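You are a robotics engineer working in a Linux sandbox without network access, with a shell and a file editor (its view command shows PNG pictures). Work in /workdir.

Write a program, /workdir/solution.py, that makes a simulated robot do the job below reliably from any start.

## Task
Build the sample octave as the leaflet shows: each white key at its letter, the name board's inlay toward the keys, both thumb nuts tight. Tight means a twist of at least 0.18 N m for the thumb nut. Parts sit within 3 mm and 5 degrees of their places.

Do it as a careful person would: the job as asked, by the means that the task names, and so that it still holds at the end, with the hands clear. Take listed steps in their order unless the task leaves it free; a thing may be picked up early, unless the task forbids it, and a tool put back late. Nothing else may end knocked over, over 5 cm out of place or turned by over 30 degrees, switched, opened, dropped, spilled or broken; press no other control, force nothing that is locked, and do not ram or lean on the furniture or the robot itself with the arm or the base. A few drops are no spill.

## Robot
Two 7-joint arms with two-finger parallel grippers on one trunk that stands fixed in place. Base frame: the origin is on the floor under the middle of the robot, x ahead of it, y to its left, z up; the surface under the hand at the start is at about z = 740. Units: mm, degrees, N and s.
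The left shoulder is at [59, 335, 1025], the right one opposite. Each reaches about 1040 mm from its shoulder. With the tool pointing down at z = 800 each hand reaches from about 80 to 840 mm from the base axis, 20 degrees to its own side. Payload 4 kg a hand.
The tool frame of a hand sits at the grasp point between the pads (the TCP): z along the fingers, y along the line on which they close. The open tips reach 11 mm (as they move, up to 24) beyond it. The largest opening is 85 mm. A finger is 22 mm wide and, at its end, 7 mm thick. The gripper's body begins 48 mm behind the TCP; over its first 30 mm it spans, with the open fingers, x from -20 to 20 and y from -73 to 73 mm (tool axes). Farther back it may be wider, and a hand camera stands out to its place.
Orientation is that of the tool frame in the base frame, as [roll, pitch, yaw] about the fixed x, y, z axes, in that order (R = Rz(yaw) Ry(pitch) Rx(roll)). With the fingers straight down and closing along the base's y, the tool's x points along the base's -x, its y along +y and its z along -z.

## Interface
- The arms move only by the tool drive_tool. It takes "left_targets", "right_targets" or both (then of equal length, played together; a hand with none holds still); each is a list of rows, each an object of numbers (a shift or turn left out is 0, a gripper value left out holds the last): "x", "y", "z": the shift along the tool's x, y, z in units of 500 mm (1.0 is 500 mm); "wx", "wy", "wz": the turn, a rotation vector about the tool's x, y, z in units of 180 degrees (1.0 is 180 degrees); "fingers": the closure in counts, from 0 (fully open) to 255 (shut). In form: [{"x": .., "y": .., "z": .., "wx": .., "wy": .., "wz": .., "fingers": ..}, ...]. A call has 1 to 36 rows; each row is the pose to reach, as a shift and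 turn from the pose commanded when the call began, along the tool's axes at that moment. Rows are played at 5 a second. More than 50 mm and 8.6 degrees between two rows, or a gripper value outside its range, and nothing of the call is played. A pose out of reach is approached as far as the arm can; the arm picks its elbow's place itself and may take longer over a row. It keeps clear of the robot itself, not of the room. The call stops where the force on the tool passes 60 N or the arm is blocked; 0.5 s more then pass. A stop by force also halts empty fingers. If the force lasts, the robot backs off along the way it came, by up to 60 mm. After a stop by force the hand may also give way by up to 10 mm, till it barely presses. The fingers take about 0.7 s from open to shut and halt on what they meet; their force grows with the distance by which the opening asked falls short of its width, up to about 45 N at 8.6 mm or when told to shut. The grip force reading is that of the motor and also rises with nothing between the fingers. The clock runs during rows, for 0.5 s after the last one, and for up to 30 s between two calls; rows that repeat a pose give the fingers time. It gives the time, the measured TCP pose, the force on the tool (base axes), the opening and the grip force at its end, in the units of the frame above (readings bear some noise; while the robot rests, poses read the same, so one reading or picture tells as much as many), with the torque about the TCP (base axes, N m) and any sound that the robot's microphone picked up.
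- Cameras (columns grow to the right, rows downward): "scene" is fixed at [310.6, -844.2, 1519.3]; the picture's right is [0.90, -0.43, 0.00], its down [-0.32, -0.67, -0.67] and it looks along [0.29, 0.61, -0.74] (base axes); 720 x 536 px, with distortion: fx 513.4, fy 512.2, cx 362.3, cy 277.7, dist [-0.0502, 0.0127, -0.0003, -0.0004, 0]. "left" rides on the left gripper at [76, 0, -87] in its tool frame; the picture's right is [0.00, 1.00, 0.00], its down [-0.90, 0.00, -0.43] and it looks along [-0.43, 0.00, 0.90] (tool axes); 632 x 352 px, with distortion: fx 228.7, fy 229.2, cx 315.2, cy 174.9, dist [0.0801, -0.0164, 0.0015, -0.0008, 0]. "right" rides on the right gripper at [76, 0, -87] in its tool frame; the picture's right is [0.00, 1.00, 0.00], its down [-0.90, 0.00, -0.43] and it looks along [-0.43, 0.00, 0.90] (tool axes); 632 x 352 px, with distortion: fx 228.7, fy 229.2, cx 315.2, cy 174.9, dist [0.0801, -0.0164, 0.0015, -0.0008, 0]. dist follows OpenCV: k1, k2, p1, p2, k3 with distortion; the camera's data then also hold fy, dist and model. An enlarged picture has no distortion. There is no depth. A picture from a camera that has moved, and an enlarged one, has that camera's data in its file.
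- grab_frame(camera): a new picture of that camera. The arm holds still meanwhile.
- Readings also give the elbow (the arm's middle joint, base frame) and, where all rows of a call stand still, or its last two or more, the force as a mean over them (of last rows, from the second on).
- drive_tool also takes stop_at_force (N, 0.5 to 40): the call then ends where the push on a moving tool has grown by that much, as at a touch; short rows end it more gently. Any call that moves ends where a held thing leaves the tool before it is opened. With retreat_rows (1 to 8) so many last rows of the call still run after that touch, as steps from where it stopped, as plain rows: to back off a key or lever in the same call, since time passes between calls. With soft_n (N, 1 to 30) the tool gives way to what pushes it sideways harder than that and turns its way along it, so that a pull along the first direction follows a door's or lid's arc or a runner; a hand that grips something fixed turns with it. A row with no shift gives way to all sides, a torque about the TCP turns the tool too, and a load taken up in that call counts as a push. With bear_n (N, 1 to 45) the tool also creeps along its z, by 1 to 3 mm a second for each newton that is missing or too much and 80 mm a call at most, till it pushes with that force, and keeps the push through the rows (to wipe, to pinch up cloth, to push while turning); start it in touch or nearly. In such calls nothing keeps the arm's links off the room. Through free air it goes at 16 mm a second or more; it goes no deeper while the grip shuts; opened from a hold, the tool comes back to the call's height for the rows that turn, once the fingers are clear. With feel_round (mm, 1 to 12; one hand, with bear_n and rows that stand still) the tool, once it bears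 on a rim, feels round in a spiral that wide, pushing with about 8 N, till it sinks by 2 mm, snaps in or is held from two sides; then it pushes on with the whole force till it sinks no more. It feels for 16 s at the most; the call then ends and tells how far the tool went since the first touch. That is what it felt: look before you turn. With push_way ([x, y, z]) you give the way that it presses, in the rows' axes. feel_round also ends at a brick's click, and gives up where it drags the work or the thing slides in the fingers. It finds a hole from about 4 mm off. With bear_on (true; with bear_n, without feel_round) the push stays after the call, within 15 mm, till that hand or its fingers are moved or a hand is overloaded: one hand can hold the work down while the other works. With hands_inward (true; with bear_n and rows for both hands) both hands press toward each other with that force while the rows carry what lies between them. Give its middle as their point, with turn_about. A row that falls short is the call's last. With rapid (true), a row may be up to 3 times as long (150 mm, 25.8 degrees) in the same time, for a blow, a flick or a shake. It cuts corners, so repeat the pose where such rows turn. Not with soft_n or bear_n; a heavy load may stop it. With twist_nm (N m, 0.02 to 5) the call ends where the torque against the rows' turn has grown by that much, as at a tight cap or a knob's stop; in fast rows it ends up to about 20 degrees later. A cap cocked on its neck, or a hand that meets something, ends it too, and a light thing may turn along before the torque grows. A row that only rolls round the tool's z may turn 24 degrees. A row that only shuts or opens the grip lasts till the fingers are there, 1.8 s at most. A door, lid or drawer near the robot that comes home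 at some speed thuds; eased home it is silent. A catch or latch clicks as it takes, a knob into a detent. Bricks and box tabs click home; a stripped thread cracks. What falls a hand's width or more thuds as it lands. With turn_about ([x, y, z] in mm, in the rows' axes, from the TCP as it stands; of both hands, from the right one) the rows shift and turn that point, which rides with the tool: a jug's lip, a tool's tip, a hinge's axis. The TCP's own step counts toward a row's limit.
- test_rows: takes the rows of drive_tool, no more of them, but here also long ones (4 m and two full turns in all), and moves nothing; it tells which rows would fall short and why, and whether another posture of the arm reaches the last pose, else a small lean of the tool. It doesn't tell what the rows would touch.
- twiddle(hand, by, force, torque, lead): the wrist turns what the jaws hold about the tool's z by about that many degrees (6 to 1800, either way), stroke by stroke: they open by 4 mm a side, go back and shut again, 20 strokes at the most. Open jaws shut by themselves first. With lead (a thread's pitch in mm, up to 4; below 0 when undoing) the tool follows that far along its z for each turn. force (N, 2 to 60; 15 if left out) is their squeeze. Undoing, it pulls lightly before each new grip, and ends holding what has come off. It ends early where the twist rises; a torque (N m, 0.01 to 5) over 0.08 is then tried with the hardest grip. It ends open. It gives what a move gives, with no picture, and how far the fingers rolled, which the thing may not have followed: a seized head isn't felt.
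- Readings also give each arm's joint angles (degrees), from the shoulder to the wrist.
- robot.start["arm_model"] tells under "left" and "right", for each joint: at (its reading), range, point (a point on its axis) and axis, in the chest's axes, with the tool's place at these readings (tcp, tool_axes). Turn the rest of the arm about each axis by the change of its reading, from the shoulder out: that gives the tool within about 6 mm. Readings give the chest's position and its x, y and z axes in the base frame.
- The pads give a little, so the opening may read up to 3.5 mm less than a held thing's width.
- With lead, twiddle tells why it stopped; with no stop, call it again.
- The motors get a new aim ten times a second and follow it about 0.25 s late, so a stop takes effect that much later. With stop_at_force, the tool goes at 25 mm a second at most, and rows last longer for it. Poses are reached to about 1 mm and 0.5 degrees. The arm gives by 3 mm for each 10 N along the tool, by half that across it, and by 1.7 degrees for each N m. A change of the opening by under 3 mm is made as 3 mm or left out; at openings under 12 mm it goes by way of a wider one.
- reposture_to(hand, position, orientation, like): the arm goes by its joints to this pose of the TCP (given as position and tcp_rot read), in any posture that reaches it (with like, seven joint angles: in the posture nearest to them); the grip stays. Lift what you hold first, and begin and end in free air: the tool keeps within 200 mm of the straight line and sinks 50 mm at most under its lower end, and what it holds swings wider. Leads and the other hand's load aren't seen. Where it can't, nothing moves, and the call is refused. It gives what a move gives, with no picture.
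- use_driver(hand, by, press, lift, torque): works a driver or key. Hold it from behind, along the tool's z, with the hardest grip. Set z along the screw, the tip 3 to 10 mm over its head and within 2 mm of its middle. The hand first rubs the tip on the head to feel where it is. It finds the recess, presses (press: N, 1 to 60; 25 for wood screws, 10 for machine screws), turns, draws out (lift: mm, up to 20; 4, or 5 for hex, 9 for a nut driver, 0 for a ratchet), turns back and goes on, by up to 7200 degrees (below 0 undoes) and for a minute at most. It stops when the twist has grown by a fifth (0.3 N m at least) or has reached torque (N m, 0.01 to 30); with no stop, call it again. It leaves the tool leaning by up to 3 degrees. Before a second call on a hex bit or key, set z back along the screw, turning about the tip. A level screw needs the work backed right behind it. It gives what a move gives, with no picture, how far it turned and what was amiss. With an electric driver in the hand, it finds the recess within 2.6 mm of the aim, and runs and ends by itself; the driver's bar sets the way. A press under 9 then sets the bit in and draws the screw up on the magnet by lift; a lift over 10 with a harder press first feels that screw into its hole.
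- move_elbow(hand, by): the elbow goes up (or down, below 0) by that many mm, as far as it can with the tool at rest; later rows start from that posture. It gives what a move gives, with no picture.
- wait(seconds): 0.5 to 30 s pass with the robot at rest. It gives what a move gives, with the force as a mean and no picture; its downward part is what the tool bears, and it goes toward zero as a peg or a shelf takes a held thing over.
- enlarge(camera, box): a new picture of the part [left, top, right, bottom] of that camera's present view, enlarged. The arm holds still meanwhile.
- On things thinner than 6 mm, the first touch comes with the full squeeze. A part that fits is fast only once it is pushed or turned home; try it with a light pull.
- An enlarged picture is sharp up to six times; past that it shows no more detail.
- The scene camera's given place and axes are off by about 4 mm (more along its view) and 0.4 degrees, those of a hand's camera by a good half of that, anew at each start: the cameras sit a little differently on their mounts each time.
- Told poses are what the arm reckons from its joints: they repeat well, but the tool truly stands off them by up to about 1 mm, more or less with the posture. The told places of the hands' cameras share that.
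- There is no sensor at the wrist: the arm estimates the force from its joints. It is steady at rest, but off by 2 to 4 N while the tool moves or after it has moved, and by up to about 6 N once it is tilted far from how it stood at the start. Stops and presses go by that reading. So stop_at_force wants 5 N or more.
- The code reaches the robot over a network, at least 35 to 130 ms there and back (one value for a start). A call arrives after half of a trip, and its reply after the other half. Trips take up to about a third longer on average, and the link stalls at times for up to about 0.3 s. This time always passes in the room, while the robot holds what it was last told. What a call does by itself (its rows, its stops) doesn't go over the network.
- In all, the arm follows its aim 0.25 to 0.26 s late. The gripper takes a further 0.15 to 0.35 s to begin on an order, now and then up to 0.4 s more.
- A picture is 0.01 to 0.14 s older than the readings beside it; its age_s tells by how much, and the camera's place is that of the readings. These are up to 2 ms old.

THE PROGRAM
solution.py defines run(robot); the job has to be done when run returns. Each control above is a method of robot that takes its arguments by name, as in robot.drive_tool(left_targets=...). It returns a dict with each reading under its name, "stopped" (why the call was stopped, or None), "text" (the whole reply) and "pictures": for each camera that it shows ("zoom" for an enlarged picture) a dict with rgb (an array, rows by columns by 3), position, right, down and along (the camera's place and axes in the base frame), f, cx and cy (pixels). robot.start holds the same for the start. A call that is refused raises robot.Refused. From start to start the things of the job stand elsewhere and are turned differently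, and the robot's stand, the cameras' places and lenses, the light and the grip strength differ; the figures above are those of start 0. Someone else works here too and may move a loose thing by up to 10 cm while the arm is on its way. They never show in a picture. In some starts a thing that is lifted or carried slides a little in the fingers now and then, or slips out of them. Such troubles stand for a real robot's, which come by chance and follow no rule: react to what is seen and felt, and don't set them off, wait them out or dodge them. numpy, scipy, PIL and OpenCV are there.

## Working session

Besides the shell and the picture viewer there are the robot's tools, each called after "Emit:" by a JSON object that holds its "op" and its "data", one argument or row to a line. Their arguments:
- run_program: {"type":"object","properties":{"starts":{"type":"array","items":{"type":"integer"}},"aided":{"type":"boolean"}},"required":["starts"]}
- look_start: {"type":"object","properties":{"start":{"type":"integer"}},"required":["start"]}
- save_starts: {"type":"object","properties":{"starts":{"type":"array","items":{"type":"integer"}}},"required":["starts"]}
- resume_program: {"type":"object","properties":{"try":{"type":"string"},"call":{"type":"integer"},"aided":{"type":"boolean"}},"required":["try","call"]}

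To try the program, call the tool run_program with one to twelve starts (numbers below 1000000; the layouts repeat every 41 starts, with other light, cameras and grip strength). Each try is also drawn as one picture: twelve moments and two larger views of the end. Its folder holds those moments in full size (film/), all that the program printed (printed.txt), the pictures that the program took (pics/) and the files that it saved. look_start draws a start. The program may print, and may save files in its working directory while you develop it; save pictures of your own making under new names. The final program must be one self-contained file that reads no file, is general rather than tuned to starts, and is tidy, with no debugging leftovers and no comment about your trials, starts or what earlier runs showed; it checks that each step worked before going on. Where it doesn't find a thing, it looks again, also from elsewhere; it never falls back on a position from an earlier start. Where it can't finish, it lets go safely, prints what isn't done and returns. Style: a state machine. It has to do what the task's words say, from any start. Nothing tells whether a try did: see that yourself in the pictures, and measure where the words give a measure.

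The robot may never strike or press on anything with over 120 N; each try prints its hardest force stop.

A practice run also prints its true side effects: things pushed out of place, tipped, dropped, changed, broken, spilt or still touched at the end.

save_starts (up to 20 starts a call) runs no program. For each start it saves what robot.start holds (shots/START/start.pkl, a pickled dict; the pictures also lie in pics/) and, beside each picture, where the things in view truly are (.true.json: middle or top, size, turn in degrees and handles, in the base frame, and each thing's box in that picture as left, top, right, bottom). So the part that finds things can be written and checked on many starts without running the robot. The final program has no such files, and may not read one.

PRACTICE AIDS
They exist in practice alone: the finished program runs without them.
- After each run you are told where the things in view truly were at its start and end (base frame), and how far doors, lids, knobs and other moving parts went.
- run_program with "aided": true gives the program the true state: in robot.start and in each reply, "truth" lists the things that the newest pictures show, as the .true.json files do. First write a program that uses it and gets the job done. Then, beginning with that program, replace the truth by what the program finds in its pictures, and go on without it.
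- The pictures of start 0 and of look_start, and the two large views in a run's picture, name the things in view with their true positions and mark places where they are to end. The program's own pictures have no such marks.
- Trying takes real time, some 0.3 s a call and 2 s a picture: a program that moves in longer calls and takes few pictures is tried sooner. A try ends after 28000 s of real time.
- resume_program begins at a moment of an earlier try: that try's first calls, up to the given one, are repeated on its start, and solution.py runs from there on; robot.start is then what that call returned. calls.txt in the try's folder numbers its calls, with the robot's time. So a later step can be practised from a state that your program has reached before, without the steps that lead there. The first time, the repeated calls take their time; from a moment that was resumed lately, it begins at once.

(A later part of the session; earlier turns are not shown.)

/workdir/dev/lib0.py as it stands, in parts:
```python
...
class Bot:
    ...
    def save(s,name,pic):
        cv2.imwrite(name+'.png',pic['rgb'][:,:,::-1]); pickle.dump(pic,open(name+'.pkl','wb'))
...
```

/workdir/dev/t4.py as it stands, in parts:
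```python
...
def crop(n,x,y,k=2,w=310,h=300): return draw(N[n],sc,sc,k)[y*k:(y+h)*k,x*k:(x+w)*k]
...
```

View /tmp/inlay.png

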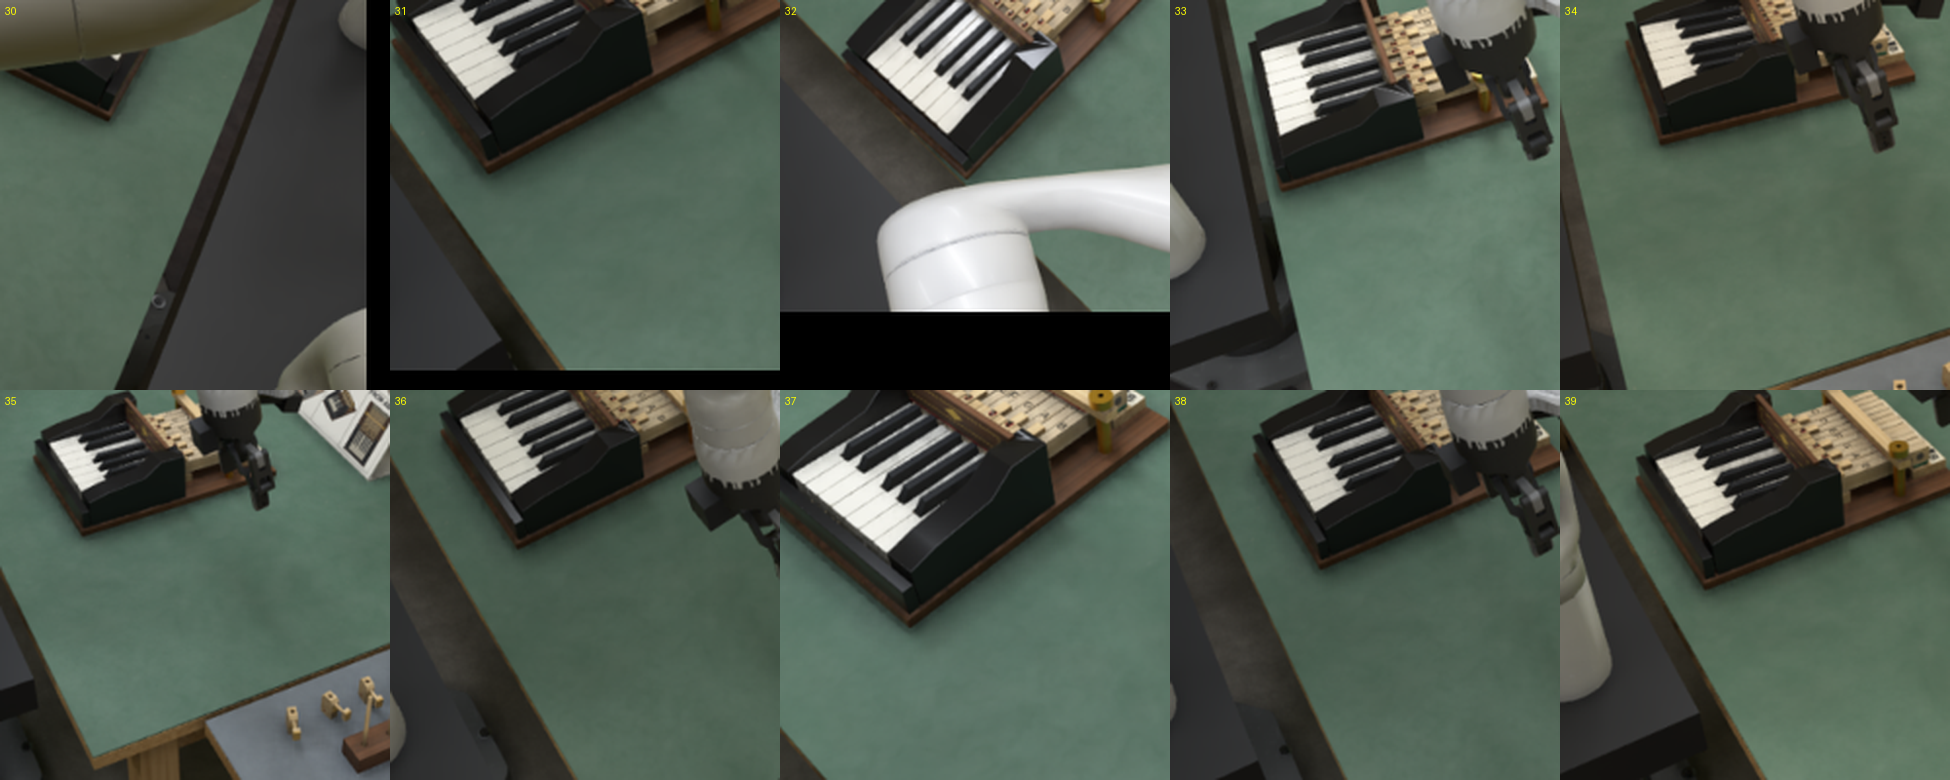

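```bash
cd /workdir && python3 - <<'E'
from PIL import Image, ImageDraw, ImageEnhance
import glob,os
centres={31:(182,207),32:(223,248),33:(225,173),34:(253,173),35:(284,183),36:(240,195),37:(195,188),38:(225,188),39:(240,188),30:(450,200)}
M=Image.new('RGB',(5*390,2*390))
for i,s in enumerate(range(30,40)):
    f=sorted(glob.glob(f'runs/038_start{s}/film/*.png'))[-1]
    im=Image.open(f).convert('RGB'); 
    cx,cy=centres[s]
    c=im.crop((cx-35,cy-45,cx+55,cy+45)).resize((390,390),Image.LANCZOS)
    c=ImageEnhance.Brightness(c).enhance(1.4)
    ImageDraw.Draw(c).text((5,5),str(s),fill=(255,255,0))
    M.paste(c,(390*(i%5),390*(i//5)))
M.save('/tmp/inlay.png')
# the key slip's aim pictures show the bass-side nut
M=Image.new('RGB',(4*480,3*267))
for i,s in enumerate(range(30,40)):
    fs=sorted(glob.glob(f'runs/038_start{s}/pics/*.png'), key=lambda f:int(os.path.basename(f).split('_')[0]))
    im=Image.open(fs[-9]).convert('RGB').resize((480,267))
    ImageDraw.Draw(im).text((5,5),f"{s} {os.path.basename(fs[-9])}",fill=(255,255,0))
    M.paste(im,(480*(i%4),267*(i//4)))
M.save('/tmp/nuts.png')
E
```

```text
(no output)
```

View /tmp/inlay.png

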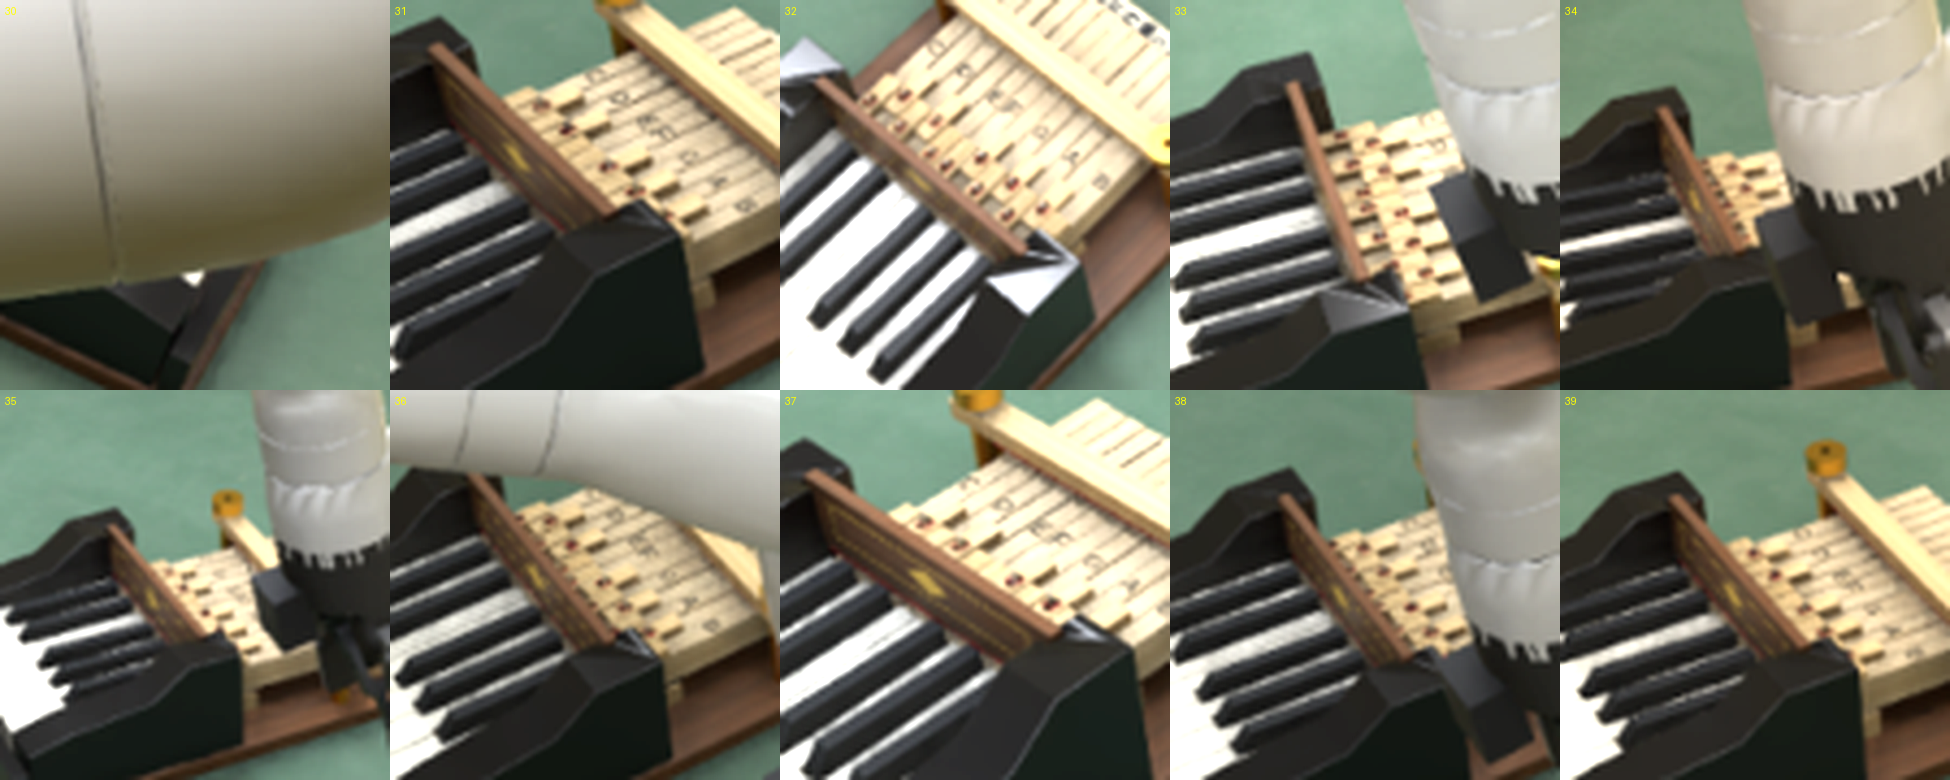

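View /tmp/nuts.png

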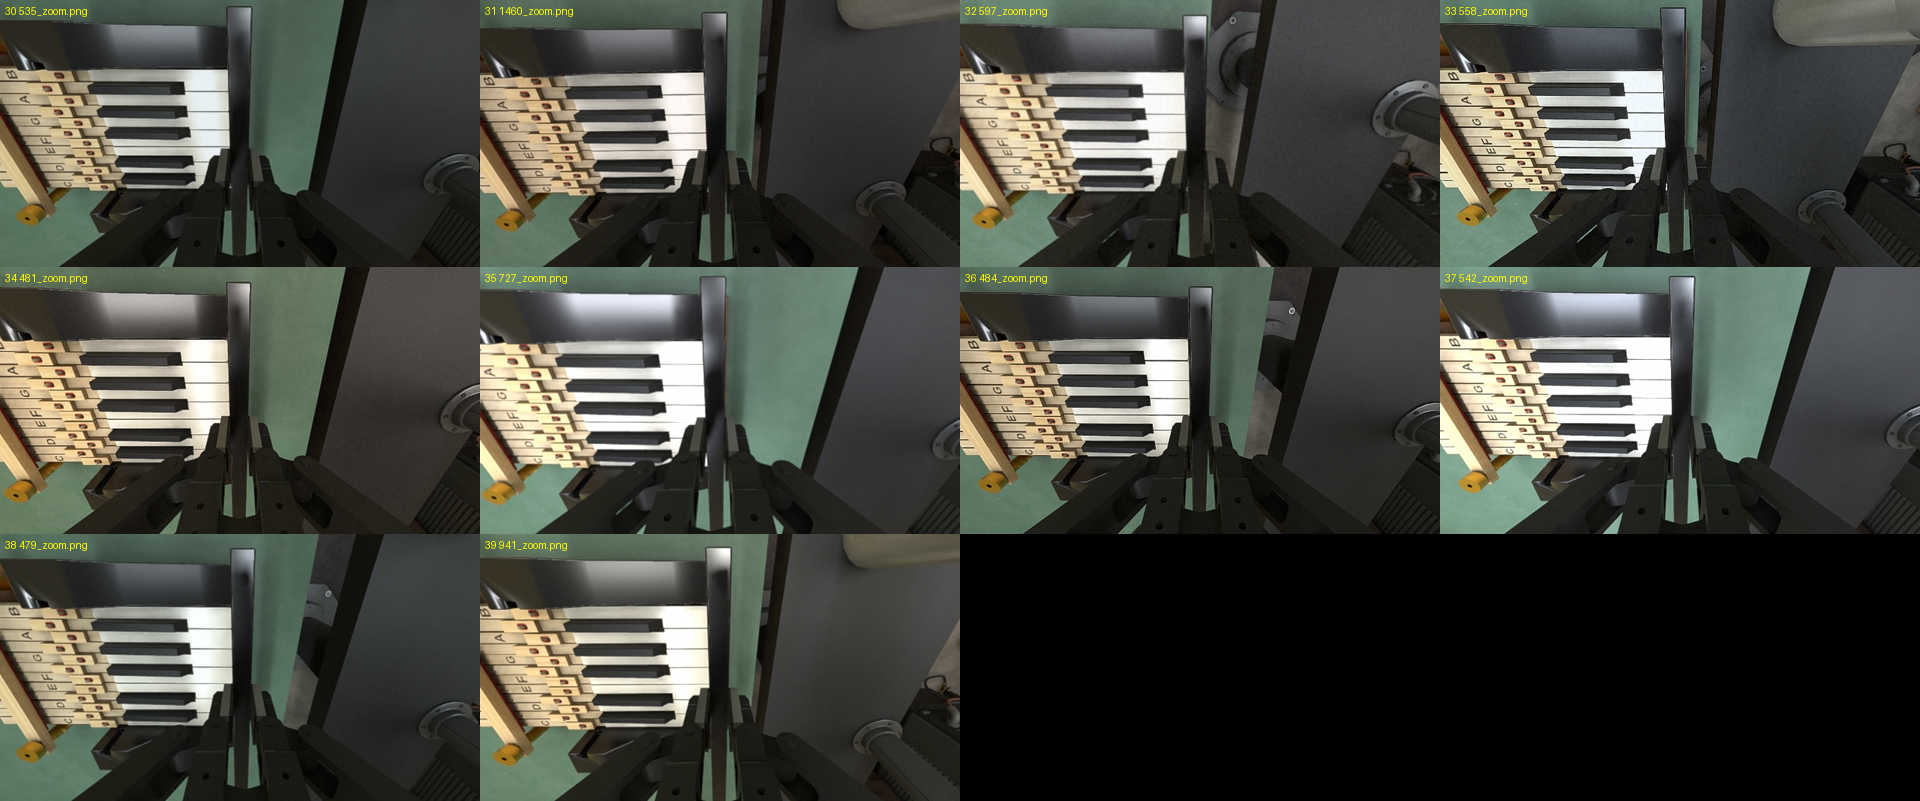

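```bash
cd /workdir && for s in 30 31 32 33 34 35 36 37 38 39; do echo "== $s"; cat runs/038_start$s/printed.txt; cmp -s runs/038_start$s/solution.py solution.py || echo DIFFERENT; done; echo; cat runs/038_start3*/printed.txt | grep -c "left the fingers\|doesn't show in the hand"; grep -n "open(\|pickle\|imwrite\|truth\|\.load(" solution.py; python3 -m py_compile solution.py && echo ok
```

```text
== 30
The left thumb nut is tight at 0.3 N m, after 5.2 turns.
grip: the fingers did not close on the right thumb nut
The right thumb nut is tight at 0.3 N m, after 5.2 turns.
The octave is built.
== 31
carry: stopped in row 12 (left hand): the held thing left the tool; the commanded pose is now the measured one
grip: the hand met something on its way to the sharp 1
lift: stopped in row 4 (right hand): the held thing left the tool; the commanded pose is now the measured one
The left thumb nut is tight at 0.3 N m, after 5.3 turns.
lift: stopped in row 5 (right hand): the held thing left the tool; the commanded pose is now the measured one
The right thumb nut is tight at 0.3 N m, after 5.2 turns.
lift: stopped in row 4 (right hand): the held thing left the tool; the commanded pose is now the measured one
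The octave is built.
== 32
The left thumb nut is tight at 0.3 N m, after 5.2 turns.
lift: stopped in row 5 (right hand): the held thing left the tool; the commanded pose is now the measured one
The right thumb nut is tight at 0.3 N m, after 5.3 turns.
The octave is built.
== 33
lower: the sharp 3 doesn't go home
The left thumb nut is tight at 0.3 N m, after 5.3 turns.
The right thumb nut is tight at 0.3 N m, after 5.2 turns.
The octave is built.
== 34
The left thumb nut is tight at 0.3 N m, after 5.2 turns.
The right thumb nut is tight at 0.3 N m, after 5.2 turns.
The octave is built.
== 35
approach: the key F is not where it was
lift: stopped in row 5 (left hand): the held thing left the tool; the commanded pose is now the measured one
lift: stopped in row 4 (left hand): the held thing left the tool; the commanded pose is now the measured one
The left thumb nut is tight at 0.3 N m, after 5.3 turns.
The right thumb nut is tight at 0.3 N m, after 5.2 turns.
carry: stopped in row 9 (left hand): the held thing left the tool; the commanded pose is now the measured one
The octave is built.
== 36
The left thumb nut is tight at 0.3 N m, after 5.3 turns.
The right thumb nut is tight at 0.3 N m, after 5.2 turns.
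The octave is built.
== 37
lift: stopped in row 4 (right hand): the held thing left the tool; the commanded pose is now the measured one
The left thumb nut is tight at 0.3 N m, after 5.2 turns.
The right thumb nut is tight at 0.3 N m, after 5.2 turns.
The octave is built.
== 38
The left thumb nut is tight at 0.3 N m, after 5.3 turns.
The right thumb nut is tight at 0.3 N m, after 5.2 turns.
The octave is built.
== 39
lift: stopped in row 5 (right hand): the held thing left the tool; the commanded pose is now the measured one
lift: stopped in row 4 (left hand): the held thing left the tool; the commanded pose is now the measured one
lift: stopped in row 5 (left hand): the held thing left the tool; the commanded pose is now the measured one
lift: stopped in row 4 (right hand): the held thing left the tool; the commanded pose is now the measured one
lift: stopped in row 4 (right hand): the held thing left the tool; the commanded pose is now the measured one
The left thumb nut is tight at 0.3 N m, after 5.3 turns.
lift: stopped in row 5 (right hand): the held thing left the tool; the commanded pose is now the measured one
The right thumb nut is tight at 0.3 N m, after 5.2 turns.
lower: the treble key block doesn't go home
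The octave is built.

0
ok
```

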